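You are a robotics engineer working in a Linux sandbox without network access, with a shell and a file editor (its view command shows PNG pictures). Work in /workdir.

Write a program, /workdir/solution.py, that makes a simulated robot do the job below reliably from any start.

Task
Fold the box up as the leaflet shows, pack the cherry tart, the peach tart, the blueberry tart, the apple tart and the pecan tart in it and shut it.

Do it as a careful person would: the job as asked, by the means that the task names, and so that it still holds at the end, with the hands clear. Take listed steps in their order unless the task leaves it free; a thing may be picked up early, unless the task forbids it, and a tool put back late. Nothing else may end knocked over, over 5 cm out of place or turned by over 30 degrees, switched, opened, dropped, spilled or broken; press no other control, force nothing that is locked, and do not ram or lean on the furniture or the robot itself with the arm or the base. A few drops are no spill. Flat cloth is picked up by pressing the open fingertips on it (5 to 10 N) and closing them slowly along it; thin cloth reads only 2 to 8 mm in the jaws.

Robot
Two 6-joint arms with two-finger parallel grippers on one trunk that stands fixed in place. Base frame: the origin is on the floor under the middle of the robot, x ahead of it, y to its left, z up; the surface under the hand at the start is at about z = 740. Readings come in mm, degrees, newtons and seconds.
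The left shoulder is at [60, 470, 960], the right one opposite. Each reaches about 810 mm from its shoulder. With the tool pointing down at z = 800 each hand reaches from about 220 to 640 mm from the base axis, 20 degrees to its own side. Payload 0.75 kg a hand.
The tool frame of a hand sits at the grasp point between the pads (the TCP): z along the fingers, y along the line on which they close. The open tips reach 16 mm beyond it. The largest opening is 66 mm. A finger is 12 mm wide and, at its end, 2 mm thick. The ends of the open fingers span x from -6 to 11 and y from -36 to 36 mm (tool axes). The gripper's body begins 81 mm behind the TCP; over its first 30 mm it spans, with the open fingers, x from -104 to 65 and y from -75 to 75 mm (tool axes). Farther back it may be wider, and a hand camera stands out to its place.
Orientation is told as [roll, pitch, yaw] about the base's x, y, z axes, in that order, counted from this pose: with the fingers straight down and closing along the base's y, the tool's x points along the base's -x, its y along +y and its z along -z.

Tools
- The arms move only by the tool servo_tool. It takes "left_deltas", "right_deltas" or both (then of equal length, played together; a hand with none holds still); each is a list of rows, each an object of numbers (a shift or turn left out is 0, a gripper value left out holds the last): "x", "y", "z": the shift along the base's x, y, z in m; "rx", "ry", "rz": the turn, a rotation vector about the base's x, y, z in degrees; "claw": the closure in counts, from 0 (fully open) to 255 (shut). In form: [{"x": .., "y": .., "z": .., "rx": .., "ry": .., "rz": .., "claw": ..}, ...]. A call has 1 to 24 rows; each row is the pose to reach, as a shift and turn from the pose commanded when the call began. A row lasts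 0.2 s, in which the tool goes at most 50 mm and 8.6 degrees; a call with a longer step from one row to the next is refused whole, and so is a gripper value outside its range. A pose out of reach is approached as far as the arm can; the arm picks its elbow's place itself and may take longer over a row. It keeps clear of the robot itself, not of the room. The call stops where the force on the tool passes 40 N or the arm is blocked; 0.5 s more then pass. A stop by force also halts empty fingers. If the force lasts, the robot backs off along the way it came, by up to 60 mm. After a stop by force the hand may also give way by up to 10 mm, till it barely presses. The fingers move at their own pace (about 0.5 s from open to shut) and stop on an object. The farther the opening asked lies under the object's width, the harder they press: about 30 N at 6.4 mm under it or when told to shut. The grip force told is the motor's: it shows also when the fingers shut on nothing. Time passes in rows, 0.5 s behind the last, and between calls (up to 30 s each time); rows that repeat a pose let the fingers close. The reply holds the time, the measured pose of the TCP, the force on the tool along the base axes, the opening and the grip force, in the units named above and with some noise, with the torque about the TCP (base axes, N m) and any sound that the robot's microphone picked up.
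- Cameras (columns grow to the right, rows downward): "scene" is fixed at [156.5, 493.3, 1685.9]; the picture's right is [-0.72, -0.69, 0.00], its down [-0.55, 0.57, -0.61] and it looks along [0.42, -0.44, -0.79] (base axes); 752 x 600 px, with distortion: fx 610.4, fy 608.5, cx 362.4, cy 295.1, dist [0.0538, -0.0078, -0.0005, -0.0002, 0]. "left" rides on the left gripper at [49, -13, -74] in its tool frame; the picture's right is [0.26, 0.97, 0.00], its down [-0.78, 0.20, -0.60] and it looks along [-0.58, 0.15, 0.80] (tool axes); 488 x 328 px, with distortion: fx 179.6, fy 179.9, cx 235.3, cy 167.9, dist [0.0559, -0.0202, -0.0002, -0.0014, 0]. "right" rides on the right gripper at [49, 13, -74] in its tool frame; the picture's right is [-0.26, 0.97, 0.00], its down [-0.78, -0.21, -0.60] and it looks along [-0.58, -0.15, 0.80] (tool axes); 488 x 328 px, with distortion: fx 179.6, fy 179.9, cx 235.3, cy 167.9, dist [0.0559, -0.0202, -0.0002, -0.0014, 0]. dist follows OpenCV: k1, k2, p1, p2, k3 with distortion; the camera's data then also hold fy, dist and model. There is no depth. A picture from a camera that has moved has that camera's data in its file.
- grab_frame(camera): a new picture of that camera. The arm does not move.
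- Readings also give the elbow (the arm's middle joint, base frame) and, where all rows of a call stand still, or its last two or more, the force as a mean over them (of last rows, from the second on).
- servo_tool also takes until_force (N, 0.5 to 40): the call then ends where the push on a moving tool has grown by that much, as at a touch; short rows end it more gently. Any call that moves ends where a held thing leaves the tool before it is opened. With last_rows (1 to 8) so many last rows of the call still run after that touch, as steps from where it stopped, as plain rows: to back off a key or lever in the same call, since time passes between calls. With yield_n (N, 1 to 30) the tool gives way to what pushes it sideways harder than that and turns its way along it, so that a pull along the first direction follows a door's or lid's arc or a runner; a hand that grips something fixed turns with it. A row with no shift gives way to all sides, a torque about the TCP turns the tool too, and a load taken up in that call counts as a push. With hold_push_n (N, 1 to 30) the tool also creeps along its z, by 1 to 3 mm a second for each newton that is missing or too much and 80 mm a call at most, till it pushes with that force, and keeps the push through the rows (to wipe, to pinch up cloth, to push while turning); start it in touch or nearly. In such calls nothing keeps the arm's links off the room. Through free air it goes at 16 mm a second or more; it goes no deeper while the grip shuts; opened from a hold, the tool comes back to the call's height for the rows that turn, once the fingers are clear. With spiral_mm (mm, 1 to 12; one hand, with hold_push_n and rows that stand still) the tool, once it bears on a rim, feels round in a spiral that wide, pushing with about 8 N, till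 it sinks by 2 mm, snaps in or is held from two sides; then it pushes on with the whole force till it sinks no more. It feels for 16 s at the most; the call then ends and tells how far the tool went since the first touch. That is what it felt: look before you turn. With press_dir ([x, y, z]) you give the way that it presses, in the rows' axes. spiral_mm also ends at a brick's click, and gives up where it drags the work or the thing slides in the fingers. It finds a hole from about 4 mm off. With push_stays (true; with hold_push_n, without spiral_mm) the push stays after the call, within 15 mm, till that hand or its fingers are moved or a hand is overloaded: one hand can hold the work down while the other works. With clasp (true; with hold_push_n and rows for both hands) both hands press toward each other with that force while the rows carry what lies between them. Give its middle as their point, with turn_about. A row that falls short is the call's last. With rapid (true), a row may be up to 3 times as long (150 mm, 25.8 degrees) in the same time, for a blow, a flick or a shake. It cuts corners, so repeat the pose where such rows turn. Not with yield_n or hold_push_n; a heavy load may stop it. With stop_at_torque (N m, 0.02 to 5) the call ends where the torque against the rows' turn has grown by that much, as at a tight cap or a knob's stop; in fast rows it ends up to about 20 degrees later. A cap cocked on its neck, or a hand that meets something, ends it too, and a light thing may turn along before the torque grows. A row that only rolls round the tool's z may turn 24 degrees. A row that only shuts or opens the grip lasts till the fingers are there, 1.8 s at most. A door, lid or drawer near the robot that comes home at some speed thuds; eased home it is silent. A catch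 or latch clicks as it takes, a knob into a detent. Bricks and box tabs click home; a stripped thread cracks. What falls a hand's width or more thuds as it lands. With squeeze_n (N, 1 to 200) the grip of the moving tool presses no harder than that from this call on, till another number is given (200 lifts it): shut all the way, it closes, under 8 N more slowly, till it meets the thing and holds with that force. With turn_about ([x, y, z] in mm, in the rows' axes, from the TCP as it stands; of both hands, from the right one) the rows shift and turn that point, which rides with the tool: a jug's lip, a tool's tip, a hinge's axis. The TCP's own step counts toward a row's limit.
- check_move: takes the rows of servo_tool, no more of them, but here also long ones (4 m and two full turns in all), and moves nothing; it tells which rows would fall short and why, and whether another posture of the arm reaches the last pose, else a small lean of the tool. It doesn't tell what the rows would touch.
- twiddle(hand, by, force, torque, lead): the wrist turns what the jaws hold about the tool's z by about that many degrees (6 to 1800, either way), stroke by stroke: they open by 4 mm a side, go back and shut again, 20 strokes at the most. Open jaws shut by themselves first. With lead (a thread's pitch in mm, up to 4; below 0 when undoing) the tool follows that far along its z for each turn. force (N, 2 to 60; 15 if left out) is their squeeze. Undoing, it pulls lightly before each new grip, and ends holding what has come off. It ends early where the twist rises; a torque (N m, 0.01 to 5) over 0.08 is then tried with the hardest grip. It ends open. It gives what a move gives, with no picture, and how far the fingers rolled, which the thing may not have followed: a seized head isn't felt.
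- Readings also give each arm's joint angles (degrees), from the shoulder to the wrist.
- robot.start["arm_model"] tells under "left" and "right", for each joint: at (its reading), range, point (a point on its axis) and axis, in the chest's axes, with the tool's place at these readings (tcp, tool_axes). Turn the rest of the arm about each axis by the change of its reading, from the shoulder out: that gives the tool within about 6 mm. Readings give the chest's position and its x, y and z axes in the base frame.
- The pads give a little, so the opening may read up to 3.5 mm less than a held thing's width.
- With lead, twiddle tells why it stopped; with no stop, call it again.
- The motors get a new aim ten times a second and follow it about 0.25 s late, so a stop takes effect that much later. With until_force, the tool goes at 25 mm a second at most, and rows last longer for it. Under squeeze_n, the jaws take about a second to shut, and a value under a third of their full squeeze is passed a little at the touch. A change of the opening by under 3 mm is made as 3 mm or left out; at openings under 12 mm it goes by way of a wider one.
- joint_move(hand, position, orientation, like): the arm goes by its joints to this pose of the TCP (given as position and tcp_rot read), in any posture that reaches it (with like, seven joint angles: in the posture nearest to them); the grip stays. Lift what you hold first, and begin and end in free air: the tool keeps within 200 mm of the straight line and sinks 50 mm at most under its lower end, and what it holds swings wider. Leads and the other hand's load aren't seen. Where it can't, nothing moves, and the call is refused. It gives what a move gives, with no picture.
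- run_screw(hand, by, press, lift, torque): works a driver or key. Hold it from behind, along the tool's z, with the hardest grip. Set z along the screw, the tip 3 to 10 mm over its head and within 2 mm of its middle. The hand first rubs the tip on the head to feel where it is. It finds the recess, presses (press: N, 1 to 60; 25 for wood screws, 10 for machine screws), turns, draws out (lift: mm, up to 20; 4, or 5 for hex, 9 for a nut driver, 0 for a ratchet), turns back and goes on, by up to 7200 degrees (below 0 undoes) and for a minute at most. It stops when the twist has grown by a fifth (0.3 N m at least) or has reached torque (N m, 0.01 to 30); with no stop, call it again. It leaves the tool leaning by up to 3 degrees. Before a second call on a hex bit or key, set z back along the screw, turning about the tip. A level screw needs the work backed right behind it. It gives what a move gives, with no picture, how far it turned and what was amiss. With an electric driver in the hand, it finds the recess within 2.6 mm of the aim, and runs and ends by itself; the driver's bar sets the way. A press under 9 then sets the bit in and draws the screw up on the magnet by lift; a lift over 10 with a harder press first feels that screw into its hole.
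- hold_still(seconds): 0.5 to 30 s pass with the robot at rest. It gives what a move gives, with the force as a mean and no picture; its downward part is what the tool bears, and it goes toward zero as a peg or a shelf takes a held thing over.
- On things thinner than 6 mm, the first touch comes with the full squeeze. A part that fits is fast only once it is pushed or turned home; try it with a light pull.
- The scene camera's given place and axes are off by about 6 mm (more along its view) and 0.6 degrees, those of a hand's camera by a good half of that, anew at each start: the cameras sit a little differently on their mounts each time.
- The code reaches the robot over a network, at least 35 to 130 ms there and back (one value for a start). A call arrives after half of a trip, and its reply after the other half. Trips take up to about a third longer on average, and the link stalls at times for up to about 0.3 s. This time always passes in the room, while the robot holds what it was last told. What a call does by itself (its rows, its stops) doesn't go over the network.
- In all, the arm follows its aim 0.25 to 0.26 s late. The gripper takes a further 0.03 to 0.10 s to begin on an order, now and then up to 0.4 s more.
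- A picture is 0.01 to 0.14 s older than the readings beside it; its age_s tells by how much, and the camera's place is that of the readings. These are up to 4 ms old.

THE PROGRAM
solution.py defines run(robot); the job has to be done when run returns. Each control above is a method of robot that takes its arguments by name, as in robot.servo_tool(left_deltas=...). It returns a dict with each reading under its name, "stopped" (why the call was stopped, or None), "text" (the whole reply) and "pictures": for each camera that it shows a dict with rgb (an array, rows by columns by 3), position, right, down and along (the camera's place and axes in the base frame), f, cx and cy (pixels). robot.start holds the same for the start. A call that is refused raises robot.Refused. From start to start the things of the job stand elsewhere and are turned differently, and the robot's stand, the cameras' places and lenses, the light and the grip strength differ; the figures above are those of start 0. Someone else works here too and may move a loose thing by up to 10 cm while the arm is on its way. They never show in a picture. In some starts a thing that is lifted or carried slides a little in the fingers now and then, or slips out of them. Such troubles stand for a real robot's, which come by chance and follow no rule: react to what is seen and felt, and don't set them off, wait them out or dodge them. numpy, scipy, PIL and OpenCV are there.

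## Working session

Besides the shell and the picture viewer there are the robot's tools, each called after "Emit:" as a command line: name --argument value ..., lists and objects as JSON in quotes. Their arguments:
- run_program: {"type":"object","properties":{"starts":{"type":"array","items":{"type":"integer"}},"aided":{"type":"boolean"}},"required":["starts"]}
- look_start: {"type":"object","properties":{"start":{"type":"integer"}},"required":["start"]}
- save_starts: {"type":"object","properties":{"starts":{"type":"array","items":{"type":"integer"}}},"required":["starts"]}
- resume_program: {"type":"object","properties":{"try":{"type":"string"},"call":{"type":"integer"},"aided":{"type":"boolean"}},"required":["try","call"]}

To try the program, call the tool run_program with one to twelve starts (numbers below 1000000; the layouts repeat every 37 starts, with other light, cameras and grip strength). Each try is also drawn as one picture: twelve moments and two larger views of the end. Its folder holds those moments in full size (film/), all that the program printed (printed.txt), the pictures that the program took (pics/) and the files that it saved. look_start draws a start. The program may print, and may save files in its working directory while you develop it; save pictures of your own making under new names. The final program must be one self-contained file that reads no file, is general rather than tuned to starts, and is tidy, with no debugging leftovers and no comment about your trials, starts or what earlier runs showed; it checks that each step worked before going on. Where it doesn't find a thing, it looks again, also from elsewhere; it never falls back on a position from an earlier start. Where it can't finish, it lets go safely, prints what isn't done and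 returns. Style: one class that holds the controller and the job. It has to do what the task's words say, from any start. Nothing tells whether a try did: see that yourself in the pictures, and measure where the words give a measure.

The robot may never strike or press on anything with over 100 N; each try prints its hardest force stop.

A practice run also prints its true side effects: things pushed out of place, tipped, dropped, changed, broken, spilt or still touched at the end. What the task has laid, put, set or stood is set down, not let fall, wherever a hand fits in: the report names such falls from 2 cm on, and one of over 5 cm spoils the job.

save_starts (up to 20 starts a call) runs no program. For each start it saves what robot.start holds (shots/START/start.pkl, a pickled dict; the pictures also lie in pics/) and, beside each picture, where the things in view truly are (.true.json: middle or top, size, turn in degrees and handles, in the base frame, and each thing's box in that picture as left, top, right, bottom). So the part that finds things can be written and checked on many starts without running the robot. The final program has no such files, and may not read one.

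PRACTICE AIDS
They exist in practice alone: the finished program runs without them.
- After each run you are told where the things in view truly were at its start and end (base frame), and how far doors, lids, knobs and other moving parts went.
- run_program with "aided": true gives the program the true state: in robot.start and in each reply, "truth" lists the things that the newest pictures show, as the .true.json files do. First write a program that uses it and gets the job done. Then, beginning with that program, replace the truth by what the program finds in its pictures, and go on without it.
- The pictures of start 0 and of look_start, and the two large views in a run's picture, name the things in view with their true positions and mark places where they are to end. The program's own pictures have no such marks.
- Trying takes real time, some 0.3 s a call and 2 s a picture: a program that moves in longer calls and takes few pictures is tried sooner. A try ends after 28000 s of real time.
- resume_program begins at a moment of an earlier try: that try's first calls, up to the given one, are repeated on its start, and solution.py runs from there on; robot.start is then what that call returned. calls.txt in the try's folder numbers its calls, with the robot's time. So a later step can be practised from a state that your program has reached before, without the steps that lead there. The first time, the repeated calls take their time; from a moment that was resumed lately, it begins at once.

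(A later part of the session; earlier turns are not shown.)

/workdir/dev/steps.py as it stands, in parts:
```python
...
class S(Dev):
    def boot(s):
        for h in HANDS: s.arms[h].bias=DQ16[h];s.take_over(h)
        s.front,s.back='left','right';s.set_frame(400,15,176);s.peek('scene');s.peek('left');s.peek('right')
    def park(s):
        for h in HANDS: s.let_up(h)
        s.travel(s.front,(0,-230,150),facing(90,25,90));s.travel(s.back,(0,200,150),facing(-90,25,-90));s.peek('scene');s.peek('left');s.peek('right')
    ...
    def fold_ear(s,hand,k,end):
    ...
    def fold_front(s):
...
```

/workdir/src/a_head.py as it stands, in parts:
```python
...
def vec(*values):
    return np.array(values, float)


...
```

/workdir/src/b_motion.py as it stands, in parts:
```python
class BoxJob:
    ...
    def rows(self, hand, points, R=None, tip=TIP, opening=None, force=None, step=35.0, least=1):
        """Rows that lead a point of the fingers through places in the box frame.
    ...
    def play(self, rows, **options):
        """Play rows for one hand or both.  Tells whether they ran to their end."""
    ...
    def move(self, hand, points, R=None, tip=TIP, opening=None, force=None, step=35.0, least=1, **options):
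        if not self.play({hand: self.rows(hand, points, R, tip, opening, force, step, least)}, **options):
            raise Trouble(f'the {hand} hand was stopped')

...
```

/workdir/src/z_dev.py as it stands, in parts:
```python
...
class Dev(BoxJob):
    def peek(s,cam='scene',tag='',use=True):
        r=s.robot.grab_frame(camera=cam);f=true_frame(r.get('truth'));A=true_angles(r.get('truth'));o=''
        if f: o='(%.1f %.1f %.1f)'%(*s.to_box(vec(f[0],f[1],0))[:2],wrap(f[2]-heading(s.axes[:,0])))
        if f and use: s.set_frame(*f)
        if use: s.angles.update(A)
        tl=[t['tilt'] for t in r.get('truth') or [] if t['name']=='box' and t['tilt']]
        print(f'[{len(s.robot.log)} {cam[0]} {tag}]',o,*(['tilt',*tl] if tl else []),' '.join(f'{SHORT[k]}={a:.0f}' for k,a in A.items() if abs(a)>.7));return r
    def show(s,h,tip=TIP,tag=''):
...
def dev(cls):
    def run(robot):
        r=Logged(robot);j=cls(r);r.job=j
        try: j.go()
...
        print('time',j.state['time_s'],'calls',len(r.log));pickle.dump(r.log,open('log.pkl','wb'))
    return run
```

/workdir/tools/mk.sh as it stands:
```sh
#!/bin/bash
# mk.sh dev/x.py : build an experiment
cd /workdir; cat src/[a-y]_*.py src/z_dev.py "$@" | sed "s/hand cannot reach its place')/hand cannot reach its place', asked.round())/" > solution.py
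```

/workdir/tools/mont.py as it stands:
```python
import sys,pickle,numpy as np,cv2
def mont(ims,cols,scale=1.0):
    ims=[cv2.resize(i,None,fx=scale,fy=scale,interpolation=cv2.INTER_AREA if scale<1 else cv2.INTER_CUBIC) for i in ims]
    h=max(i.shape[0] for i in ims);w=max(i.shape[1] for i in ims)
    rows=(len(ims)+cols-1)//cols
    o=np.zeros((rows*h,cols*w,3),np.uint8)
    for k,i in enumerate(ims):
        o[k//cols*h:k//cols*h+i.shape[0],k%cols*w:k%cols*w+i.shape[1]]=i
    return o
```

```bash
cd /workdir && cat src/a_head.py src/b_motion.py
```

```text
"""Fold a mailer box, pack five tarts in it and shut it, with two soft arms.

Lengths are in mm, angles in degrees and forces in N.  The box frame has its origin on the
table under the middle of the box's floor, y toward the lid and z up.
"""
from types import SimpleNamespace

import cv2
import numpy as np
from scipy.spatial.transform import Rotation


def vec(*values):
    return np.array(values, float)


def unit(v):
    return np.asarray(v, float) / np.linalg.norm(v)


def sin(angle):
    return np.sin(np.radians(angle))


def cos(angle):
    return np.cos(np.radians(angle))


def heading(v):
    return np.degrees(np.arctan2(v[1], v[0]))


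def wrap(angle):
    return (angle + 180) % 360 - 180


def turn(rotvec):
    return Rotation.from_rotvec(np.asarray(rotvec, float), degrees=True).as_matrix()


def rotvec(R):
    return Rotation.from_matrix(R).as_rotvec(degrees=True)


def about_y(a):
    return np.array([[cos(a), 0, sin(a)], [0, 1, 0], [-sin(a), 0, cos(a)]])


def about_z(a):
    return np.array([[cos(a), -sin(a), 0], [sin(a), cos(a), 0], [0, 0, 1]])


def facing(azimuth, tilt, roll):
    """Tool axes for fingers that point toward an azimuth, tilted from straight down.

    With roll 0 the jaws close level and the camera is underneath; with roll 90 or -90 the
    finger on that side of the tool's y is the lower one."""
    return about_z(azimuth) @ about_y(-tilt) @ DOWN @ about_z(-roll)


X, Y, Z = np.eye(3)
DOWN = np.diag([-1.0, 1.0, -1.0])
TABLE = 740.0

# The arms: waist, shoulder, elbow, forearm roll, wrist pitch, wrist roll.
HANDS = ('left', 'right')
SIDE = {'left': 1.0, 'right': -1.0}
JOINT_MIN = vec(-175, -104, 2, -175, -105, -175)
JOINT_MAX = vec(175, 70, 178, 175, 126, 175)
STIFFNESS = vec(0.75, 4.6, 3.96, 1.36, 0.65, 0.18)  # N m per degree
UPPER_ARM, FOREARM, WRIST = vec(59.55, 0, 300), 300.0, 199.75
WIDE = 66.0
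TIP = (3, 0, 16)  # a point of the fingers: tool x, finger (-1, 1, or 0 for between them), tool z
GRASP = (3, 0, 0)


def chain(hand, q):
    """The TCP's pose, and a point and the axis of each joint."""
    s = SIDE[hand]
    shoulder = vec(60, 470 * s, 960)
    waist = about_z(-s * q[0])
    upper = waist @ about_y(q[1])
    elbow = shoulder + upper @ UPPER_ARM
    fore = upper @ about_y(q[2])
    wrist = elbow + FOREARM * fore[:, 2]
    rolled = fore @ about_z(-s * q[3])
    R = rolled @ about_y(q[4]) @ about_z(-s * q[5])
    points = np.array([shoulder, shoulder, elbow, wrist, wrist, wrist])
    axes = np.array([-s * Z, waist[:, 1], waist[:, 1], -s * fore[:, 2], rolled[:, 1], -s * R[:, 2]])
    return wrist + WRIST * R[:, 2], R, points, axes


def forward(hand, q):
    return chain(hand, q)[:2]


def inverse(hand, p, R, near=None):
    """Joint angles for a TCP pose, with the wrist as near as may be to a given posture."""
    s = SIDE[hand]
    w = p - WRIST * R[:, 2] - vec(60, 470 * s, 960)
    upper, kink = np.linalg.norm(UPPER_ARM), heading(UPPER_ARM[::-2])
    bend = np.degrees(np.arccos(np.clip((w @ w - upper ** 2 - FOREARM ** 2) / (2 * upper * FOREARM), -1, 1)))
    lean = heading((w[2], np.hypot(w[0], w[1]))) - heading((upper + FOREARM * cos(bend), FOREARM * sin(bend)))
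    M = (about_z(heading(w)) @ about_y(lean + bend)).T @ R
    pitch = np.degrees(np.arccos(np.clip(M[2, 2], -1, 1)))
    postures = [vec(-s * heading(w), lean - kink, bend + kink, -s * heading(k * M[:2, 2]), k * pitch,
                    -s * heading((-k * M[2, 0], k * M[2, 1]))) for k in (1, -1)]
    if near is None:
        return postures[0]
    return min((near + wrap(q - near) for q in postures), key=lambda q: np.abs(q - near).sum())


def slack(hand, q):
    """How far each joint sags under gravity, and how far its friction holds it back."""
    p, R, points, axes = chain(hand, q)

    def lever(joint, point):
        return np.cross(point - points[joint], -Z) @ axes[joint] / 1000

    bracket = points[3] - 100 * R[:, 0]
    load = 2.41 * lever(1, points[2]) + 1.18 * lever(1, points[3]) + 0.53 * lever(1, p)
    sag = vec(0, 0.15 + load, 0.3, 2.9 * lever(3, p) + 1.8 * lever(3, bracket),
              1.15 * lever(4, p) + 0.78 * lever(4, bracket), 0)
    return sag, vec(0.18, 0.58 + 0.5 * abs(load), 0.45, 0.2, 0.25, 0.25)


# The blank: each panel's parent, the outward normal and the place of its crease, and its outline.
CARD = 3.0


def mirrored(half):
    return half + [(-x, y) for x, y in half[::-1]]


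PANELS = {
    'floor': (None, None, 0, mirrored([(91.5, -96.5), (91.5, 96.5)])),
    'front': ('floor', -Y, 96.5, mirrored([(92.9, -145.5), (92.9, -96.5)])),
    'top': ('front', -Y, 144.3, mirrored([(89.2, -151.3), (89.2, -144.3)])),
    'inner': ('top', -Y, 151.3, mirrored([(33.7, -196.8), (34.5, -199.8), (67, -199.8), (67.8, -196.8),
                                          (86, -196.8), (89.2, -151.3)])),
    'back': ('floor', Y, 96.5, mirrored([(92, 96.5), (92, 146)])),
    'lid': ('back', Y, 145, mirrored([(88, 145), (88, 328)])),
    'flap': ('lid', Y, 328, mirrored([(82.6, 328), (70.8, 368.5)])),
}
for sign in (-1, 1):
    for kind, parent, normal, crease, outline in (
            ('side', 'floor', sign * X, 91.5, [(91.5, -94.2), (139.8, -94.2), (139.8, 94.2), (91.5, 94.2)]),
            ('front ear', ('side', sign), -Y, 93.5,
             [(95.3, -152.2), (128.4, -152.2), (138, -133.2), (138, -93.5), (95.3, -93.5)]),
            ('back ear', ('side', sign), Y, 93.5,
             [(95, 93.5), (138, 93.5), (138, 129.9), (128.2, 149.6), (95, 149.6)]),
            ('wing', 'lid', sign * X, 86.5, [(86.5, 152), (99, 157.5), (110, 168), (120, 181), (127.5, 196),
                                             (127.5, 306.5), (86.5, 320.7)])):
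        PANELS[kind, sign] = (parent, normal, crease, [(sign * x, y) for x, y in outline[::sign]])


def folded(panel, angles):
    """Rotation and shift that take a panel from its place in the flat blank to its folded place."""
    parent, normal, crease, _ = PANELS[panel]
    if parent is None:
        return np.eye(3), np.zeros(3)
    R, shift = folded(parent, angles)
    fold, pivot = turn(np.cross(normal, Z) * angles.get(panel, 0)), normal * crease + Z * CARD / 2
    return R @ fold, shift + R @ (pivot - fold @ pivot)


def on_panel(panel, angles, x, y, z=CARD / 2):
    R, shift = folded(panel, angles)
    return R @ vec(x, y, z) + shift


class Trouble(Exception):
    """A step did not go as it should."""


class BoxJob:
    """The controller and the job."""

    def __init__(self, robot):
        self.robot = robot
        self.state = robot.start
        self.origin, self.axes = vec(0, 0, TABLE), np.eye(3)
        self.angles = {panel: 0.0 for panel in PANELS}
        self.arms = {hand: SimpleNamespace(bias=np.zeros(6), opening=WIDE) for hand in HANDS}
        for hand in HANDS:
            self.take_over(hand)

    # ---- Where the arms are ----

    def joints(self, hand):
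        """The joint angles as read, refined by the finer reading of the tool's pose."""
        near = np.delete(vec(*self.state[hand + '_joint angles']), 2)
        R = Rotation.from_euler('xyz', self.state[hand + '_tcp_rot'], degrees=True).as_matrix() @ DOWN
        return inverse(hand, vec(*self.state[hand + '_position']), R, near)

    def pose(self, hand):
        """The TCP's true pose in the base frame."""
        return forward(hand, self.joints(hand) + self.arms[hand].bias)

    def tool_point(self, tip, opening):
        return vec(tip[0], tip[1] * opening / 2, tip[2])

    def place(self, hand, tip=TIP):
        """Where a point of the fingers is, in the box frame."""
        p, R = self.pose(hand)
        return self.to_box(p + R @ self.tool_point(tip, self.state[hand + '_opening']))

    def aimed(self, hand, tip=TIP):
        """Where a point of the fingers was last sent, in the box frame."""
        arm = self.arms[hand]
        return self.to_box(arm.goal[0] + arm.goal[1] @ self.tool_point(tip, arm.opening))

    def to_box(self, point):
        return (point - self.origin) @ self.axes

    def to_base(self, point):
        return self.origin + np.asarray(point, float) @ self.axes.T

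    def set_frame(self, x, y, yaw):
        self.origin, self.axes = vec(x, y, TABLE), about_z(yaw)

    # ---- Moving ----

    def take_over(self, hand):
        """Start afresh from where the arm stands, as the robot does after a stop."""
        arm = self.arms[hand]
        arm.q = self.joints(hand)
        arm.command = forward(hand, arm.q - slack(hand, arm.q)[0])
        arm.goal = self.pose(hand)
        arm.way, arm.trim, arm.force = np.zeros(6), np.zeros(6), np.zeros(3)
        arm.adrift = True

    def command(self, hand, row):
        """The pose to ask for so that the soft arm reaches a row's pose and pushes with its force."""
        arm = self.arms[hand]
        q = inverse(hand, row.p, row.R, arm.q + arm.bias) - arm.bias
        arm.way = arm.way + (np.sign(q - arm.q) - arm.way) * (1 - np.exp(-np.abs(q - arm.q) / 0.06))
        arm.q, arm.goal, arm.opening, arm.force = q, (row.p, row.R), row.opening, row.force
        sag, friction = slack(hand, q)
        p, R, points, axes = chain(hand, q)
        torque = np.sum(np.cross(p + R @ row.tip - points, row.force) * axes, axis=1) / 1000
        asked = q - sag + friction * arm.way + arm.trim + torque / STIFFNESS
        if np.any(asked < JOINT_MIN) or np.any(asked > JOINT_MAX):
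            raise Trouble(f'the {hand} hand cannot reach its place')
        return asked

    def rows(self, hand, points, R=None, tip=TIP, opening=None, force=None, step=35.0, least=1):
        """Rows that lead a point of the fingers through places in the box frame.

        R and opening are one value, reached at the first place, or one for each place.  The
        force grows to its new value over the whole way."""
        arm = self.arms[hand]
        points = np.atleast_2d(np.asarray(points, float))
        last = (self.aimed(hand, tip), self.axes.T @ arm.goal[1], arm.opening)
        turns = np.broadcast_to(last[1] if R is None else R, (len(points), 3, 3))
        openings = np.broadcast_to(last[2] if opening is None else opening, len(points))
        path = []
        for target in zip(points, turns, openings):
            shift, swing, gape = target[0] - last[0], rotvec(target[1] @ last[1].T), target[2] - last[2]
            count = int(np.ceil(max(np.linalg.norm(shift) / step, np.linalg.norm(swing) / min(7, step),
                                    abs(gape) / (8 if tip[1] else 22), 1)))
            path += [(last[0] + shift * t, turn(swing * t) @ last[1], last[2] + gape * t)
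                     for t in np.arange(1, count + 1) / count]
            last = target
        path += [last] * (least - len(path))
        change = 0 if force is None else self.axes @ vec(*force) - arm.force
        rows = []
        for i, (point, axes, gape) in enumerate(path):
            axes, local = self.axes @ axes, self.tool_point(tip, gape)
            rows.append(SimpleNamespace(p=self.to_base(point) - axes @ local, R=axes, opening=float(gape),
                                        tip=local, force=arm.force + change * (i + 1) / len(path)))
        return rows

    def play(self, rows, **options):
        """Play rows for one hand or both.  Tells whether they ran to their end."""
        kept = {hand: dict(vars(self.arms[hand])) for hand in rows}
        last = {hand: inverse(hand, *self.arms[hand].command, self.arms[hand].q) for hand in rows}
        steps = []
        try:
            for i in range(max(map(len, rows.values()))):
                asked = {hand: self.command(hand, own[min(i, len(own) - 1)]) for hand, own in rows.items()}
                parts = 1
                for hand in rows:
                    (p0, R0), (p1, R1) = forward(hand, last[hand]), forward(hand, asked[hand])
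                    parts = max(parts, np.linalg.norm(p1 - p0) / 47, np.linalg.norm(rotvec(R1 @ R0.T)) / 8.1)
                for t in np.arange(1, np.ceil(parts) + 1) / np.ceil(parts):
                    steps.append({hand: (*forward(hand, last[hand] + t * (asked[hand] - last[hand])),
                                         self.arms[hand].opening) for hand in rows})
                last = asked
        except Trouble:
            for hand in rows:
                vars(self.arms[hand]).update(kept[hand])
            raise
        size = int(np.ceil(len(steps) / np.ceil(len(steps) / 24)))
        return all(self.send(steps[i:i + size], options) for i in range(0, len(steps), size))

    def send(self, steps, options):
        deltas = {}
        for hand in steps[0]:
            p0, R0 = self.arms[hand].command
            deltas[hand + '_deltas'] = [
                dict(zip(('x', 'y', 'z', 'rx', 'ry', 'rz', 'claw'),
                         map(float, (*(p - p0) / 1000, *rotvec(R @ R0.T), np.clip(255 * (1 - gape / WIDE), 0, 255)))))
                for p, R, gape in (step[hand] for step in steps)]
        self.state = self.robot.servo_tool(**deltas, **options)
        for hand in steps[0]:
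            self.arms[hand].command = steps[-1][hand][:2]
        short = [hand for hand in steps[0] if hand + ' hand out of reach' in self.state['text']]
        for hand in HANDS if self.state['stopped'] else short:
            self.take_over(hand)
        return not (self.state['stopped'] or short)

    def move(self, hand, points, R=None, tip=TIP, opening=None, force=None, step=35.0, least=1, **options):
        if not self.play({hand: self.rows(hand, points, R, tip, opening, force, step, least)}, **options):
            raise Trouble(f'the {hand} hand was stopped')

    def settle(self, hand):
        """In free air, take what the arm is off by into its later commands."""
        arm = self.arms[hand]
        arm.trim = np.clip(arm.trim + arm.q - self.joints(hand), -1.5, 1.5)

    def stay(self, hand):
        """Take the place where the hand has got to for its aim."""
        arm = self.arms[hand]
        arm.q, arm.goal = self.joints(hand), self.pose(hand)

    def push(self, hand):
        """The force with which the hand reads to push, in the box frame."""
        return -vec(*self.state[hand + '_force']) @ self.axes

    def swing(self, hand, point, R, tip=TIP, opening=None):
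        """Go through free air to a pose in the box frame by the joints, which suits large turns."""
        arm = self.arms[hand]
        end = self.rows(hand, point, R, tip, opening, (0, 0, 0))[-1]
        start, goal = arm.q + arm.bias, inverse(hand, end.p, end.R)
        if arm.adrift:
            self.anchor(hand)
        arm.trim = np.zeros(6)
        count = int(np.ceil(max(np.max(np.abs(goal - start) / vec(4, 4, 4, 7, 7, 7)), 3)))
        rows = []
        for t in np.arange(1, count + 1) / count:
            p, axes = forward(hand, start + t * (goal - start))
            rows.append(SimpleNamespace(**{**vars(end), 'p': p, 'R': axes}))
        if not self.play({hand: rows}):
            raise Trouble(f'the {hand} hand was stopped')

    def anchor(self, hand):
        """Make the commanded pose known exactly again."""
        arm = self.arms[hand]
        p, R = forward(hand, arm.q - slack(hand, arm.q)[0])
        self.state = self.robot.joint_move(
            hand=hand, position=p.tolist(), like=np.insert(arm.q, 2, 0).tolist(),
            orientation=Rotation.from_matrix(R @ DOWN).as_euler('xyz', degrees=True).tolist())
        arm.command, arm.way, arm.adrift = (p, R), np.zeros(6), False

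    def travel(self, hand, point, R, tip=TIP, opening=None, height=90.0, step=35.0):
        """Rise, cross over at a safe height and come down to a place."""
        here = self.aimed(hand)
        if here[2] < height - 1:
            self.move(hand, vec(*here[:2], height), force=(0, 0, 0))
        self.swing(hand, vec(*point[:2], max(height, point[2])), R, tip, opening)
        if point[2] < height:
            self.move(hand, point, tip=tip, step=step)

    def press(self, hand, x, y, R, height=90.0, force=16.0):
        """Hold the card down with the shut fingers."""
        self.let_up(hand)
        self.travel(hand, (x, y, 14), R, opening=0, height=height)
        self.move(hand, (x, y, CARD + 1), step=4)
        self.move(hand, (x, y, CARD + 1), force=(0, 0, -force), least=4)

    def let_up(self, hand):
        """Take the push off a hand and lift it clear of the card."""
        if np.any(self.arms[hand].force):
            here = self.place(hand)
            self.move(hand, here + Z, force=(0, 0, 0), least=3)
            self.move(hand, here + 14 * Z, step=7)


    def touch_down(self, hand, tip):
        """Lower a fingertip in small steps until it lags behind, and tell its height there."""
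        start, lags, pushes = self.aimed(hand, tip), [], []
        for depth in np.arange(0, 8, 0.7):
            self.move(hand, start - depth * Z, tip=tip)
            lags.append(self.place(hand, tip)[2] - self.aimed(hand, tip)[2])
            pushes.append(-self.push(hand)[2])
            if lags[-1] > min(lags) + 1.7 or (pushes[-1] > min(pushes) + 4.5 and lags[-1] > min(lags) + 0.6):
                break
        self.stay(hand)
        return self.place(hand, tip)[2]
```

```bash
cd /workdir && cat src/f_steps.py src/z_dev.py dev/steps.py dev/f3.py
```

```text
    # ---- Folding ----

    def reaching(self, hand, point, roll=0.0):
        """Tool axes, in the box frame, with which a hand gets to a place at ease."""
        out = self.to_base(point) - vec(60, 470 * SIDE[hand], 0)
        tilt = np.degrees(np.arcsin(np.clip((np.hypot(*out[:2]) - 440) / 216, 0.1, 0.62)))
        return self.axes.T @ facing(heading(out), tilt, roll)

    def slide_to(self, x, y, yaw, holds):
        """Slide the box over the table under one or both hands."""
        for hand, spot in holds.items():
            self.press(hand, *spot, self.reaching(hand, vec(*spot, 0)), force=7.0)
        start = vec(*self.origin[:2], heading(self.axes[:, 0]))
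        change = vec(x - start[0], y - start[1], wrap(yaw - start[2]))
        count = int(max(np.hypot(*change[:2]) / 6, abs(change[2]) / 2, 4))
        turns = {hand: self.arms[hand].goal[1] for hand in holds}
        rows = {hand: [] for hand in holds}
        for t in np.arange(1, count + 3) / count:
            before = {hand: self.to_base((*spot, 0)) for hand, spot in holds.items()}
            self.set_frame(*(start + change * min(t, 1)))
            for hand, spot in holds.items():
                row = self.rows(hand, (*spot, CARD + 1), self.axes.T @ turns[hand])[-1]
                shift = self.to_base((*spot, 0)) - before[hand]
                row.force = 2.8 * shift / (np.linalg.norm(shift) + 0.5) - 7 * Z
                rows[hand].append(row)
        self.play(rows)
        for hand in holds:
            self.let_up(hand)

import builtins,pickle,traceback
np.set_printoptions(precision=1,suppress=True,linewidth=200)
OUT=open('out.txt','w')
def print(*a,**k): builtins.print(*a,**k,file=OUT,flush=True)
NAMES={'front':'front wall','top':'wall top','inner':'inner wall','back':'back wall','lid':'lid','flap':'lid flap'}
for s_,n_ in ((-1,'left'),(1,'right')):
    for k_,m_ in (('side','side'),('front ear','front ear'),('back ear','back ear'),('wing','lid wing')): NAMES[k_,s_]=n_+' '+m_
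SHORT={k:(k if isinstance(k,str) else {'side':'S','front ear':'FE','back ear':'BE','wing':'W'}[k[0]]+'-+'[k[1]>0]) for k in NAMES}
class Logged:
    def __init__(s,r): s.r=r;s.start=r.start;s.Refused=r.Refused;s.log=[];s.job=None
    def __getattr__(s,name):
        f=getattr(s.r,name)
        def call(**k):
            r=f(**k);j=s.job
            s.log.append(dict(kind='pic' if name=='grab_frame' else name,r={a:v for a,v in (j.state if name=='grab_frame' else r).items() if a not in('pictures','truth')},pics=r.get('pictures',{}),truth=r.get('truth'),
                arms={h:dict(vars(a)) for h,a in j.arms.items()},frame=(j.origin,j.axes),angles=dict(j.angles)))
            if name!='check_move':
                for l in r.get('text','').split('\n'):
                    if 'sound' in l or 'click' in l or 'out of reach' in l or 'thud' in l: print(f'   !{len(s.log)}',l[:160])
                if r.get('stopped'): print(f'   !{len(s.log)}',r['stopped'][:100])
            return r
        return call
DQ16={'left':vec(.05,.07,-.29,-.05,.7,5.51),'right':vec(.25,.41,-.74,-.65,.05,7.14)}
def true_frame(truth):
    T={t['name'][4:]:t for t in truth or []};A=[];B=[]
    if '' in T: A.append((0,0));B.append(T['']['centre'][:2])
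    for n,p in {'left side':(-91.5,0),'right side':(91.5,0),'front wall':(0,-96.5),'back wall':(0,96.5)}.items():
        if n in T: A.append(p);B.append(T[n]['pivot'][:2])
    if len(A)<2: return (*B[0],T['']['yaw']) if '' in T else None
    A=np.array(A,float);B=np.array(B);a=A-A.mean(0);c=B-B.mean(0)
    yaw=heading(((a*c).sum(),(a[:,0]*c[:,1]-a[:,1]*c[:,0]).sum()));return (*(B.mean(0)-about_z(yaw)[:2,:2]@A.mean(0)),yaw)
def true_angles(truth):
    T={t['name'][4:]:t for t in truth or []};return {k:T[n]['now'] for k,n in NAMES.items() if n in T}
class Dev(BoxJob):
    def peek(s,cam='scene',tag='',use=True):
        r=s.robot.grab_frame(camera=cam);f=true_frame(r.get('truth'));A=true_angles(r.get('truth'));o=''
        if f: o='(%.1f %.1f %.1f)'%(*s.to_box(vec(f[0],f[1],0))[:2],wrap(f[2]-heading(s.axes[:,0])))
        if f and use: s.set_frame(*f)
        if use: s.angles.update(A)
        tl=[t['tilt'] for t in r.get('truth') or [] if t['name']=='box' and t['tilt']]
        print(f'[{len(s.robot.log)} {cam[0]} {tag}]',o,*(['tilt',*tl] if tl else []),' '.join(f'{SHORT[k]}={a:.0f}' for k,a in A.items() if abs(a)>.7));return r
    def show(s,h,tip=TIP,tag=''):
        print(f'#{len(s.robot.log)} {h[0]} {tag} goal',s.aimed(h,tip),'err',s.place(h,tip)-s.aimed(h,tip),'F',np.round(vec(*s.state[h+'_force'])@s.axes).astype(int),'op',s.state[h+'_opening'])
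def dev(cls):
    def run(robot):
        r=Logged(robot);j=cls(r);r.job=j
        try: j.go()
        except Exception as e: print('EXC',repr(e),*[f'\n  {f.name}: {f.line[:130]}' for f in traceback.extract_tb(e.__traceback__) if f.name not in('run','move','play','command','<dictcomp>','send','swing','go')][-3:])
        print('time',j.state['time_s'],'calls',len(r.log));pickle.dump(r.log,open('log.pkl','wb'))
    return run
def square_to(normal,near):
    y=unit(normal)*np.sign(normal@near[:,1]);z=unit(near[:,2]-(near[:,2]@y)*y);return np.array([np.cross(y,z),y,z]).T
class S(Dev):
    def boot(s):
        for h in HANDS: s.arms[h].bias=DQ16[h];s.take_over(h)
        s.front,s.back='left','right';s.set_frame(400,15,176);s.peek('scene');s.peek('left');s.peek('right')
    def park(s):
        for h in HANDS: s.let_up(h)
        s.travel(s.front,(0,-230,150),facing(90,25,90));s.travel(s.back,(0,200,150),facing(-90,25,-90));s.peek('scene');s.peek('left');s.peek('right')
    def slip_under(s,hand,edge,length,az,rise,panel,tilt=28):
        inward=about_z(az)@X;R=facing(az,tilt,90*SIDE[hand]);tip=(3,SIDE[hand],16)
        E=vec(*edge,0)-inward
        for attempt in range(5):
            s.travel(hand,E-4*inward+11*Z,R,tip,WIDE,height=9 if attempt else 80);s.move(hand,E-4*inward+3.5*Z,tip=tip,step=3)
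            G=E+s.touch_down(hand,tip)*Z
            s.move(hand,G,tip=tip,step=1);s.move(hand,G,tip=tip,force=3*inward,least=4);s.show(hand,tip,'push')
            s.move(hand,G+2*Z,tip=tip,step=.3)
            s.move(hand,[G+length*(sin(a)*Z+(1-cos(a))*inward) for a in np.linspace(rise/6,rise,6)],tip=tip,force=3*(cos(rise)*inward-sin(rise)*Z),step=1.1);s.show(hand,tip,'lift')
            s.move(hand,G+length*sin(rise*.6)*Z-10*inward,tip=tip,force=(0,0,0),step=5);s.angles[panel]=rise*.4;s.peek(hand,'set')
            if s.angles[panel]*length>200: break
        s.move(hand,[G-6*inward+5*Z,G-4*inward+Z,G+12*inward+Z],tip=tip,step=3);s.show(hand,tip,'under')
        return tip
    def fold_side(s,k):
        F,B=s.front,s.back;side=('side',k);ear=('front ear',k)
        s.press(B,15*k,45,facing(-90-15,35,-90),height=70);s.peek(B)
        tip=s.slip_under(F,(113*k,-152.2),58.7,90,27,ear)
        e=56 if k*SIDE[F]>0 else 50;R=facing(90,90-e,90*SIDE[F])@about_y(-10*k*SIDE[F])
        def grip(a): return on_panel(ear,{side:a,ear:e},118*k,-135),folded(side,{side:a})[0]@R
        s.move(F,[on_panel(ear,{ear:a},118*k,-130,0) for a in (15,30,40)],tip=tip,step=6)
        s.move(F,*grip(0),GRASP,opening=0,step=5);s.show(F,GRASP,'pinch')
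        P,Q=zip(*[grip(a) for a in range(5,51,5)]);s.move(F,P,np.array(Q),GRASP,step=5);s.show(F,GRASP,'rolled');s.peek(F)
        s.move(F,P[-1],tip=GRASP,opening=40,least=3);s.move(F,P[-1]-45*Q[-1][:,2]+20*Z,tip=GRASP,step=12);s.angles[side]=22;s.peek(F,'released')
        s.overfold_side(k)
    def overfold_side(s,k):
        F,B=s.front,s.back;side=("side",k);y=-65;inward=-k*X
        ear=('front ear',k);P=on_panel(ear,{side:s.angles[side]},103*k,-140,CARD)
        s.travel(F,P+vec(0,10,45),facing(90,25,90*SIDE[F]),opening=0,height=70);s.move(F,[P+vec(0,3,15),P],step=5);s.move(F,P,force=(0,0,-3),least=3);s.peek(F,'pressed');s.let_up(F);s.peek(F,'flat')
        R=about_y(4*k)@facing(90,25,0);tip=(8,-k,16);a0=s.angles[side]
        def rim(a): return np.maximum(on_panel(side,{side:a},139.8*k,y,0)+vec(-1*k,0,-12),(-999,-999,2))
        def face(a): return on_panel(side,{side:a},127*k,y,0)
        s.travel(F,rim(a0)-7*inward,R,tip,WIDE,height=70);s.move(F,rim(a0),tip=tip,force=1.5*inward,step=2)
        s.move(F,[rim(a) for a in np.linspace(a0+4,75,9)],tip=tip,step=2.5);s.peek(F)
        s.move(F,[face(a) for a in range(90,151,10)],tip=tip,force=6*(inward*sin(145)+Z*cos(145)),step=4);s.show(F,tip);s.peek(F)
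        s.move(F,[face(a) for a in range(140,89,-10)]+[(104*k,y,42),(106*k,y,80)],tip=tip,force=(0,0,0),step=10);s.peek(F,'released')
    def fold_ear(s,hand,k,end):
        ear=('front ear' if end<0 else 'back ear',k);side=('side',k);far=s.axes[0,0]*k>0
        R=about_y(-12*k if far else 0)@facing(-90*end,32 if far else 25,0);tip=(3,-k*end,16)
        def spot(a,r=40): return vec(k*(94-r*sin(a)),end*(93.5+r*cos(a)),16)
        A=np.arange(-35,171,15);P=[spot(a) for a in A]
        s.travel(hand,P[0],R,tip,0,height=75);s.peek(hand)
        s.move(hand,P[:10],tip=tip,opening=[max(110-k*p[0],0) for p in P[:10]],step=8);s.show(hand,tip);s.peek(hand)
        P=[spot(115),spot(130),spot(145),vec(80*k,end*58,16),vec(86*k,end*58,16)]
        s.move(hand,P,tip=tip,opening=[46,36,27,16,8],step=8);s.show(hand,tip);s.peek(hand)
        s.move(hand,vec(90*k,end*58,16),tip=TIP,opening=40,step=8);s.move(hand,vec(85*k,end*75,80),step=15);s.peek(hand,'released')
    def fold_ears(s,end):
        hand,other=(s.front,s.back) if end<0 else (s.back,s.front)
        s.let_up(hand);s.travel(hand,(0,160*end,110),facing(-90*end,25,0),opening=0,height=110)
        s.press(other,0,-50*end,facing(90*end+15*end,35,90*SIDE[other]),height=90,force=10);s.peek(other)
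        for k in (-1,1): s.fold_ear(hand,k,end)
    def fold_front(s):
        F,B=s.front,s.back;low,high=(3,SIDE[F],16),(3,-SIDE[F],16)
        s.let_up(F);s.travel(F,(0,-200,110),facing(90,28,90*SIDE[F]),height=110)
        s.press(B,0,55,facing(-105,30,90*SIDE[B]),height=90);s.peek(B)
        s.slip_under(F,(0,-196.8),100,90,16,'front')
        s.move(F,[on_panel('inner',{'front':a,'top':a/8,'inner':a/8},0,-176,0) for a in range(10,81,10)],tip=low,step=8);s.show(F,low);s.peek(F)
        s.move(F,[on_panel('inner',{'front':92,'top':15,'inner':15},0,-176,0)],tip=low,step=8);s.show(F,low);s.peek(F)
        s.move(F,[(0,-135,85),(0,-160,125)],tip=low,step=12);s.peek(F,'released')
        s.move(F,[(0,-190,125),(0,-185,65)],tip=high,opening=24,step=20)
        s.move(F,[(0,-150,72),(0,-125,81),(0,-100,86)],tip=high,step=8);s.peek(F)
        for A in ((20,40,60),(75,90,105),(120,135,150),(160,170,180)):
            U=[on_panel('inner',{'front':90,'top':a/2,'inner':a/2},0,-183,0) for a in A];T=[28*(1-a/175) for a in A]
            s.move(F,U,np.array([facing(90,t,90*SIDE[F]) for t in T]),high,[max((u[1]+99)/cos(t),24 if a<90 else 0) for u,t,a in zip(U,T,A)],step=5);s.show(F,high);s.peek(F)
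        s.move(F,(0,-93,17),opening=0,least=5);s.show(F);s.peek(F,'pinched');s.peek(B)
        s.move(F,(0,-93,17),opening=30,least=3);s.peek(F,'open');s.move(F,(0,-93,80),step=15);s.peek(F,'released')
class E(S):
    def go(s):
        s.boot()
        s.slide_to(415,35,187,{'left':(0,-120),'right':(0,150)});s.peek('right');s.peek('left')
        for k in (-1,1): s.fold_side(k)
        s.fold_ears(-1);s.fold_ears(1)
        s.park()
        s.fold_front()
        s.park()
run=dev(E)
```

Emit:
run_program --starts '[16]' --aided true

```text
start 16: the program ran to its end; ended at 264 s after 184 calls; force stops 0; side effects: tart box is still touched; tart box left side is still touched; tart box left back ear is still touched; picture: runs/030_start16/film.png
truly, at the start (base frame, mm): box middle [349.0, 18.0, 741.0], turned 176.0 degrees; cherry tart middle [596.0, -591.0, 760.0], turned 21.0 degrees; box inside top [349.0, 17.0, 743.0], turned 176.0 degrees; peach tart middle [568.0, -506.0, 760.0], turned 61.0 degrees; blueberry tart middle [531.0, -424.0, 760.0], turned 101.0 degrees; apple tart middle [508.0, 412.0, 760.0], turned 141.0 degrees; pecan tart middle [471.0, 499.0, 760.0], turned -179.0 degrees; box front wall middle [357.0, 139.0, 741.0], turned to -0.0 degrees (shut 90.0, open 0.0); box wall top middle [359.0, 166.0, 741.0], turned to -0.0 degrees (shut 90.0, open 0.0); box inner wall middle [361.0, 193.0, 741.0], turned to 0.0 degrees (shut 90.0, open 0.0); box right front ear middle [242.0, 149.0, 741.0], turned to -0.0 degrees (shut 90.0, open 0.0); box right side middle [233.0, 26.0, 741.0], turned to 0.0 degrees (shut 90.0, open 0.0); box left front ear middle [472.0, 133.0, 741.0], turned to -0.0 degrees (shut 90.0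, open 0.0); box left side middle [464.0, 10.0, 741.0], turned to 0.0 degrees (shut 90.0, open 0.0); box back wall middle [340.0, -102.0, 741.0], turned to -0.0 degrees (shut 90.0, open 0.0); box lid flap middle [325.0, -328.0, 741.0], turned to 0.0 degrees (shut 90.0, open 0.0)
truly, at the end (base frame, mm): box middle [417.0, 35.0, 741.0], turned -170.0 degrees; cherry tart middle [596.0, -591.0, 760.0], turned 21.0 degrees; box inside top [418.0, 33.0, 743.0], turned -170.0 degrees; peach tart middle [568.0, -506.0, 760.0], turned 61.0 degrees; blueberry tart middle [531.0, -424.0, 760.0], turned 101.0 degrees; apple tart middle [508.0, 412.0, 760.0], turned 141.0 degrees; pecan tart middle [471.0, 499.0, 760.0], turned -179.0 degrees; box left back ear middle [510.0, -17.0, 765.0], turned to 161.9 degrees (shut 90.0, open 0.0); box front wall middle [396.0, 154.0, 742.0], turned to 0.0 degrees (shut 90.0, open 0.0); box left front ear middle [461.0, 138.0, 765.0], turned to 89.1 degrees (shut 90.0, open 0.0); box right front ear middle [331.0, 114.0, 773.0], turned to 89.3 degrees (shut 90.0, open 0.0); box wall top middle [391.0, 180.0, 742.0], turned to 0.9 degrees (shut 90.0, open 0.0); box left side middle [507.0, 51.0, 766.0], turned to 91.9 degrees (shut 90.0, open 0.0); box back wall middle [438.0, -84.0, 741.0], turned to -0.0 degrees (shut 90.0, open 0.0); box right side middle [320.0, 17.0, 764.0], turned to 72.0 degrees (shut 90.0, open 0.0); box inner wall middle [387.0, 207.0, 742.0], turned to 0.9 degrees (shut 90.0, open 0.0)
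truly, parts that move: box front wall turns from 90 (shut) to 0 (open) degrees: -0 at the start, -0 to 0.5 on the way, 0 at the end; box wall top turns from 90 (shut) to 0 (open) degrees: -0 at the start, -0 to 0.9 on the way, 0.9 at the end; box inner wall turns from 90 (shut) to 0 (open) degrees: 0 at the start, 0 to 1.1 on the way, 0.9 at the end; box right front ear turns from 90 (shut) to 0 (open) degrees: -0 at the start, -25 to 172 on the way, 89.3 at the end; box right side turns from 90 (shut) to 0 (open) degrees: 0 at the start, 0 to 146 on the way, 72 at the end; box left front ear turns from 90 (shut) to 0 (open) degrees: -0 at the start, -17.8 to 172 on the way, 89.1 at the end; box left side turns from 90 (shut) to 0 (open) degrees: 0 at the start, 0 to 143.2 on the way, 91.9 at the end; box back wall turns from 90 (shut) to 0 (open) degrees: -0 at the start, -0 to 0.1 on the way, -0 at the end
```

```bash
cd /workdir && cat $(ls -d runs/*|tail -1)/out.txt; cat tools/pv.py
```

```text
[1 s ] (51.5 0.2 0.0) 
[2 l ] (0.0 0.0 0.0) 
[3 r ] (0.0 0.0 0.0) 
[19 r ] (6.0 -0.1 -3.4) 
[20 l ] (0.0 0.0 0.0) 
[26 r ] (-0.0 -0.1 -0.0) 
#37 l push goal [-113.  -153.2    1.9] err [ 0.3  0.5 -0.4] F [  5 -12   5] op 66.0
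#40 l lift goal [-113.  -146.8   28.6] err [ 8.7 12.7 -1.1] F [ 1  0 -4] op 65.7
[42 l set] (0.4 0.6 -0.3) FE-=4
#43 l under goal [-113.  -141.2    2.9] err [-2.9 -8.3 -1.2] F [ 8 -9  4] op 66.0
#45 l pinch goal [-118.  -120.2   33.3] err [-1.6 -1.3  2.2] F [ 8 -4  3] op 2.0
#46 l rolled goal [ -84.2 -120.2   42.2] err [-2.6 -2.   2.5] F [-4  2 -2] op 2.3
[47 l ] (-0.4 0.2 -0.3) S-=45 FE-=50
[50 l released] (0.0 0.0 0.0) S-=19 FE-=28
[55 l pressed] (0.0 0.0 0.0) S-=14 FE-=-1
[58 l flat] (-0.0 -0.2 0.1) S-=13 FE-=10
[65 l ] (2.6 -0.7 1.2) S-=69 FE-=11
#66 l  goal [-61.5 -65.   20.5] err [4.2 4.1 7.2] F [-9 -2 14] op 66.0
[67 l ] (1.0 -0.1 0.3) inner=1 S-=143 FE-=-18 BE-=-17
[69 l released] (0.2 -0.0 0.2) inner=1 S-=74 FE-=-4 BE-=-6 BE+=1
[77 r ] (-0.2 0.0 -0.2) inner=1 S-=74 FE-=-4 BE-=-6 BE+=1
#88 l push goal [ 113.  -153.2    0.9] err [1.2 0.8 0.2] F [  2 -13   5] op 66.0
#91 l lift goal [ 113.  -146.8   27.6] err [3.2 3.7 1.1] F [ 1 -1 -3] op 66.0
[93 l set] (-0.4 0.6 0.5) inner=1 S-=74 BE-=-6 BE+=1
#106 l push goal [ 113.  -153.2    0.8] err [-0.6  0.4  0.2] F [-1 -5 -1] op 66.0
#109 l lift goal [ 113.  -146.8   27.5] err [3.1 4.5 0.7] F [ 0  0 -4] op 66.0
[111 l set] (0.5 0.6 0.5) inner=1 S-=74 BE-=-6 FE+=4 BE+=1
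#112 l under goal [ 113.  -141.2    1.8] err [-1.9 -5.3 -0.7] F [  0 -11   5] op 66.0
#114 l pinch goal [ 118.  -116.7   35.9] err [ 1.5 -0.   2.8] F [  6 -10  15] op 2.1
#115 l rolled goal [  82.2 -116.7   43.9] err [2.1 1.1 2.9] F [ 7 -5  7] op 2.1
[116 l ] (-0.7 1.3 0.8) inner=1 S-=74 BE-=-6 S+=44 FE+=57 BE+=1
[119 l released] (0.0 0.0 0.0) inner=1 S-=74 BE-=-6 S+=19 FE+=33 BE+=1
[124 l pressed] (0.0 0.0 0.0) inner=1 S-=74 BE-=-6 S+=15 FE+=-1 BE+=1
[127 l flat] (0.0 0.0 0.0) inner=1 S-=74 BE-=-6 S+=13 FE+=12 BE+=1
[134 l ] (-1.9 0.8 -0.8) inner=1 S-=74 BE-=-6 S+=72 FE+=12 BE+=1
#135 l  goal [ 61.5 -65.   20.5] err [-4.3 -2.   3.7] F [16 -9 15] op 66.0
[136 l ] (-1.9 0.8 -1.1) inner=1 S-=74 BE-=-6 S+=146 FE+=-25 BE+=-24
[138 l released] (-0.0 -0.2 0.0) inner=1 S-=74 BE-=-6 S+=75 FE+=-4
[148 r ] (-0.2 0.6 0.1) inner=1 S-=74 FE-=-4 BE-=-6 S+=75 FE+=-4
[151 l ] (0.0 0.0 0.0) inner=1 S-=60 FE-=-7 BE-=-6 S+=75 BE+=-10
#152 l  goal [-54.6 -86.6  16. ] err [-0.1 -0.6  1.2] F [ 5 -5  3] op 56.2
[153 l ] (0.4 0.2 0.2) top=1 inner=1 S-=74 FE-=108 BE-=-6 S+=75
#154 l  goal [-86. -58.  16.] err [ 1.4 -0.5  1.8] F [ 7 -7  5] op 9.2
[155 l ] (-0.4 0.4 -0.3) top=1 inner=1 S-=94 FE-=172 BE-=-6 S+=75 BE+=-10
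[158 l released] (0.0 0.0 0.0) top=1 inner=1 S-=72 FE-=90 BE-=-6 S+=75 BE+=-10
[161 l ] (0.0 0.0 0.0) top=1 inner=1 S-=72 FE-=89 BE-=-6 S+=75 FE+=3
#162 l  goal [ 54.6 -86.6  16. ] err [ 0.3 -0.5  0.4] F [ 4 -5  2] op 54.3
[163 l ] (0.0 0.0 0.0) top=1 inner=1 S-=72 FE-=89 BE-=-6 S+=74 FE+=109
#164 l  goal [ 86. -58.  16.] err [-1.1 -1.2 -0.5] F [-4  0 -1] op 8.2
[165 l ] (-0.2 0.2 0.1) top=1 inner=1 S-=72 FE-=89 BE-=-6 S+=90 FE+=172
[168 l released] (0.0 0.0 0.0) top=1 inner=1 S-=72 FE-=89 BE-=-6 S+=72 FE+=90
[178 l ] (-0.2 0.4 -0.1) top=1 inner=1 S-=72 FE-=89 S+=72 FE+=89
[181 r ] (-0.1 0.0 0.1) top=1 inner=1 S-=60 FE-=89 BE-=-7 S+=72 FE+=89
#182 r  goal [-54.6  86.6  16. ] err [-2.9  5.6 -1.5] F [7 9 3] op 56.9
[183 r ] (-0.1 0.2 0.1) top=1 inner=1 S-=71 FE-=89 BE-=100 S+=72 FE+=89
   !184 stopped in row 9 (right hand): the held thing left the tool; the commanded pose is now the measured 
EXC Trouble('the right hand was stopped') 
  fold_ears: for k in (-1,1): s.fold_ear(hand,k,end) 
  fold_ear: s.move(hand,P,tip=tip,opening=[46,36,27,16,8],step=8);s.show(hand,tip);s.peek(hand)
time 263.9 calls 184
import sys,glob,cv2,pickle,os;sys.path.insert(0,'tools')
from mont import mont
# usage: pv.py n1 n2 ... [r=run] [s=scale] [c=cols] [crop=x,y,w,h]
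a=sys.argv[1:];kw=dict(x.split('=') for x in a if '=' in x);a=[x for x in a if '=' not in x]
run=sorted(glob.glob('runs/'+kw.get('r','')+'*'))[-1]
if os.path.exists('v/a.png'): os.remove('v/a.png')
L=pickle.load(open(run+'/log.pkl','rb'));ims=[]
if not a: a=[str(i+1) for i,e in enumerate(L) if e['pics'] and kw.get('cam','') in list(e['pics'])[0]]
for n in a:
    (k,c),=L[int(n)-1]['pics'].items();im=c['rgb'][:,:,::-1].copy()
    if k=='scene':
        if 'crop' in kw: x,y,w,h=map(int,kw['crop'].split(','));im=im[y:y+h,x:x+w]
        im=cv2.resize(im,None,fx=328/im.shape[0],fy=328/im.shape[0],interpolation=cv2.INTER_CUBIC if im.shape[0]<328 else cv2.INTER_AREA)
    else: im=cv2.rotate(im,cv2.ROTATE_180)
    cv2.putText(im,n,(5,20),0,.6,(0,0,255),2);ims.append(im)
cv2.imwrite('v/a.png',mont(ims,int(kw.get('c',3)),float(kw.get('s',1))))
```

View /workdir/runs/030_start16/film.png

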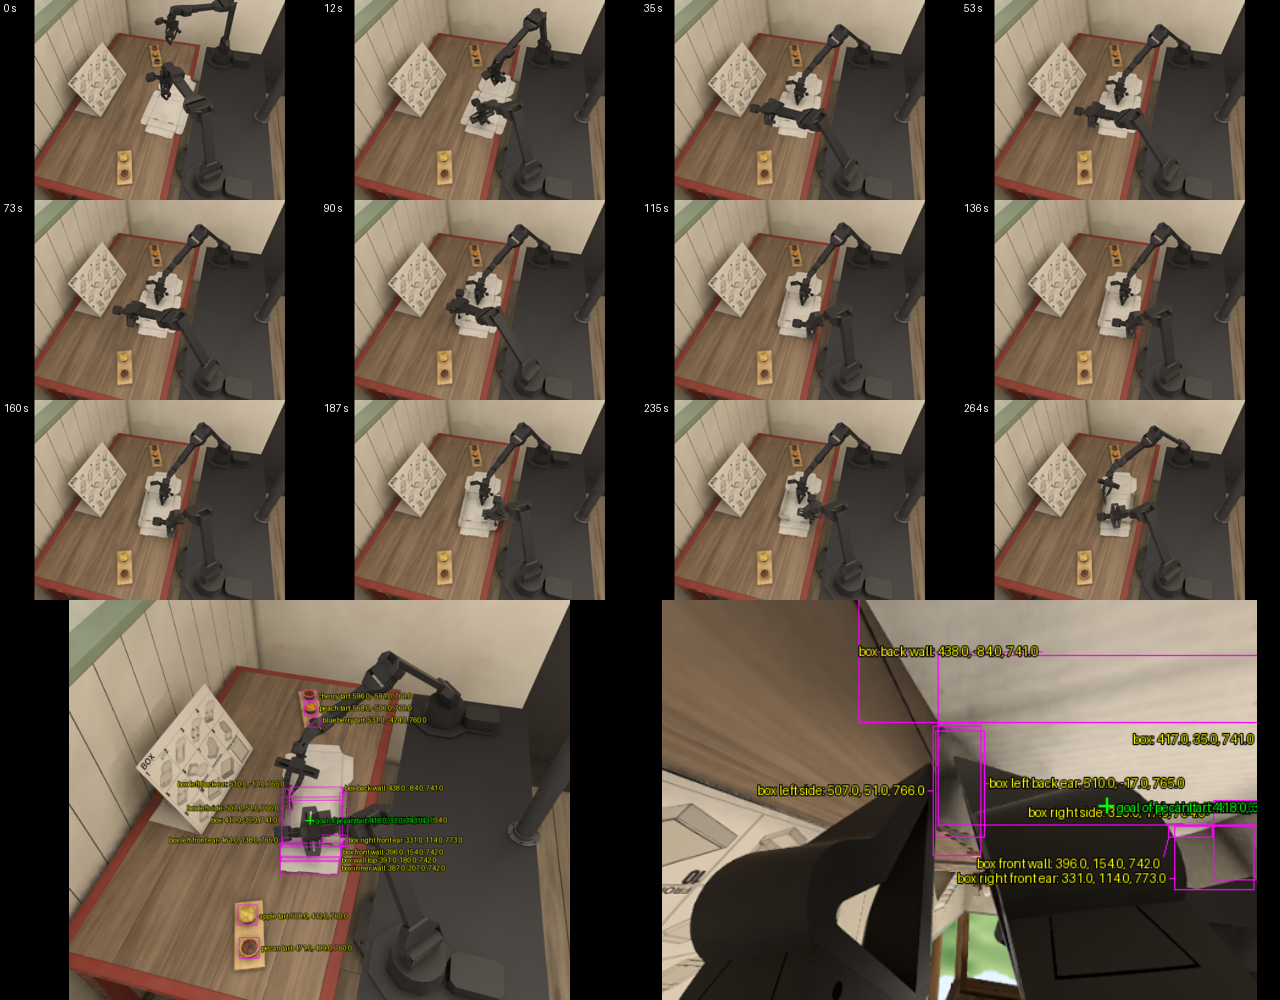

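```bash
cd /workdir
python3 - <<'E'
s=open('dev/steps.py').read()
s=s.replace("s.move(hand,P,tip=tip,opening=[46,36,27,16,8],step=8);s.show(hand,tip);s.peek(hand)",
"""s.play({hand:s.rows(hand,P,tip=tip,opening=[50,42,34,24,20],step=8)});s.move(hand,vec(90*k,end*58,16),opening=0,least=3);s.show(hand,tip);s.peek(hand)""")
open('dev/steps.py','w').write(s)
E
cat > dev/f4.py <<'E'
class E(S):
    def go(s):
        s.boot()
        for k in (-1,1): s.fold_ear('right',k,1)
        s.park()
        s.fold_front()
        s.park()
run=dev(E)
E
tools/mk.sh dev/steps.py dev/f4.py
```

```text
(no output)
```

Emit:
resume_program --try "030_start16" --call 178 --aided true

```text
start 16: the program ran to its end; ended at 447 s after 155 calls; force stops 0; side effects: none; picture: runs/031_start16/film.png
truly, at the start (base frame, mm): box middle [349.0, 18.0, 741.0], turned 176.0 degrees; cherry tart middle [596.0, -591.0, 760.0], turned 21.0 degrees; box inside top [349.0, 17.0, 743.0], turned 176.0 degrees; peach tart middle [568.0, -506.0, 760.0], turned 61.0 degrees; blueberry tart middle [531.0, -424.0, 760.0], turned 101.0 degrees; apple tart middle [508.0, 412.0, 760.0], turned 141.0 degrees; pecan tart middle [471.0, 499.0, 760.0], turned -179.0 degrees; box front wall middle [357.0, 139.0, 741.0], turned to -0.0 degrees (shut 90.0, open 0.0); box wall top middle [359.0, 166.0, 741.0], turned to -0.0 degrees (shut 90.0, open 0.0); box inner wall middle [361.0, 193.0, 741.0], turned to 0.0 degrees (shut 90.0, open 0.0); box right front ear middle [242.0, 149.0, 741.0], turned to -0.0 degrees (shut 90.0, open 0.0); box right side middle [233.0, 26.0, 741.0], turned to 0.0 degrees (shut 90.0, open 0.0); box left front ear middle [472.0, 133.0, 741.0],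 turned to -0.0 degrees (shut 90.0, open 0.0); box left side middle [464.0, 10.0, 741.0], turned to 0.0 degrees (shut 90.0, open 0.0); box back wall middle [340.0, -102.0, 741.0], turned to -0.0 degrees (shut 90.0, open 0.0); box lid flap middle [325.0, -328.0, 741.0], turned to 0.0 degrees (shut 90.0, open 0.0)
truly, at the end (base frame, mm): box middle [411.0, 46.0, 742.0], turned -164.0 degrees; box inside top [411.0, 44.0, 743.0], turned -164.0 degrees; blueberry tart middle [531.0, -424.0, 760.0], turned 101.0 degrees; apple tart middle [508.0, 412.0, 760.0], turned 141.0 degrees; pecan tart middle [471.0, 499.0, 760.0], turned -179.0 degrees; box lid middle [477.0, -181.0, 741.0], turned to 0.0 degrees (shut 90.0, open 0.0); box inner wall middle [362.0, 214.0, 742.0], turned to -0.3 degrees (shut 90.0, open 0.0); box back wall middle [444.0, -70.0, 741.0], turned to -0.0 degrees (shut 90.0, open 0.0); box wall top middle [370.0, 188.0, 742.0], turned to -0.4 degrees (shut 90.0, open 0.0); box left back ear middle [506.0, -23.0, 772.0], turned to 90.5 degrees (shut 90.0, open 0.0); box right back ear middle [365.0, -63.0, 773.0], turned to 91.7 degrees (shut 90.0, open 0.0); box left lid wing middle [579.0, -154.0, 742.0], turned to 0.1 degrees (shut 90.0, open 0.0); box right lid wing middle [376.0, -213.0, 742.0], turned to 0.0 degrees (shut 90.0, open 0.0); box front wall middle [377.0, 162.0, 742.0], turned to 0.5 degrees (shut 90.0, open 0.0); box left front ear middle [452.0, 156.0, 772.0], turned to 88.8 degrees (shut 90.0, open 0.0); box right front ear middle [315.0, 116.0, 774.0], turned to 88.9 degrees (shut 90.0, open 0.0)
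truly, parts that move: box front wall turns from 90 (shut) to 0 (open) degrees: -0 at the start, -0 to 12.9 on the way, 0.5 at the end; box wall top turns from 90 (shut) to 0 (open) degrees: -0 at the start, -0.4 to 7.4 on the way, -0.4 at the end; box inner wall turns from 90 (shut) to 0 (open) degrees: 0 at the start, -0.3 to 6.6 on the way, -0.3 at the end; box right front ear turns from 90 (shut) to 0 (open) degrees: -0 at the start, -25 to 172 on the way, 88.9 at the end; box right side turns from 90 (shut) to 0 (open) degrees: 0 at the start, 0 to 146 on the way, 69.4 at the end; box left front ear turns from 90 (shut) to 0 (open) degrees: -0 at the start, -17.8 to 172 on the way, 88.8 at the end; box left side turns from 90 (shut) to 0 (open) degrees: 0 at the start, 0 to 143.2 on the way, 74.4 at the end; box back wall turns from 90 (shut) to 0 (open) degrees: -0 at the start, -0 to 0.1 on the way, -0 at the end
```

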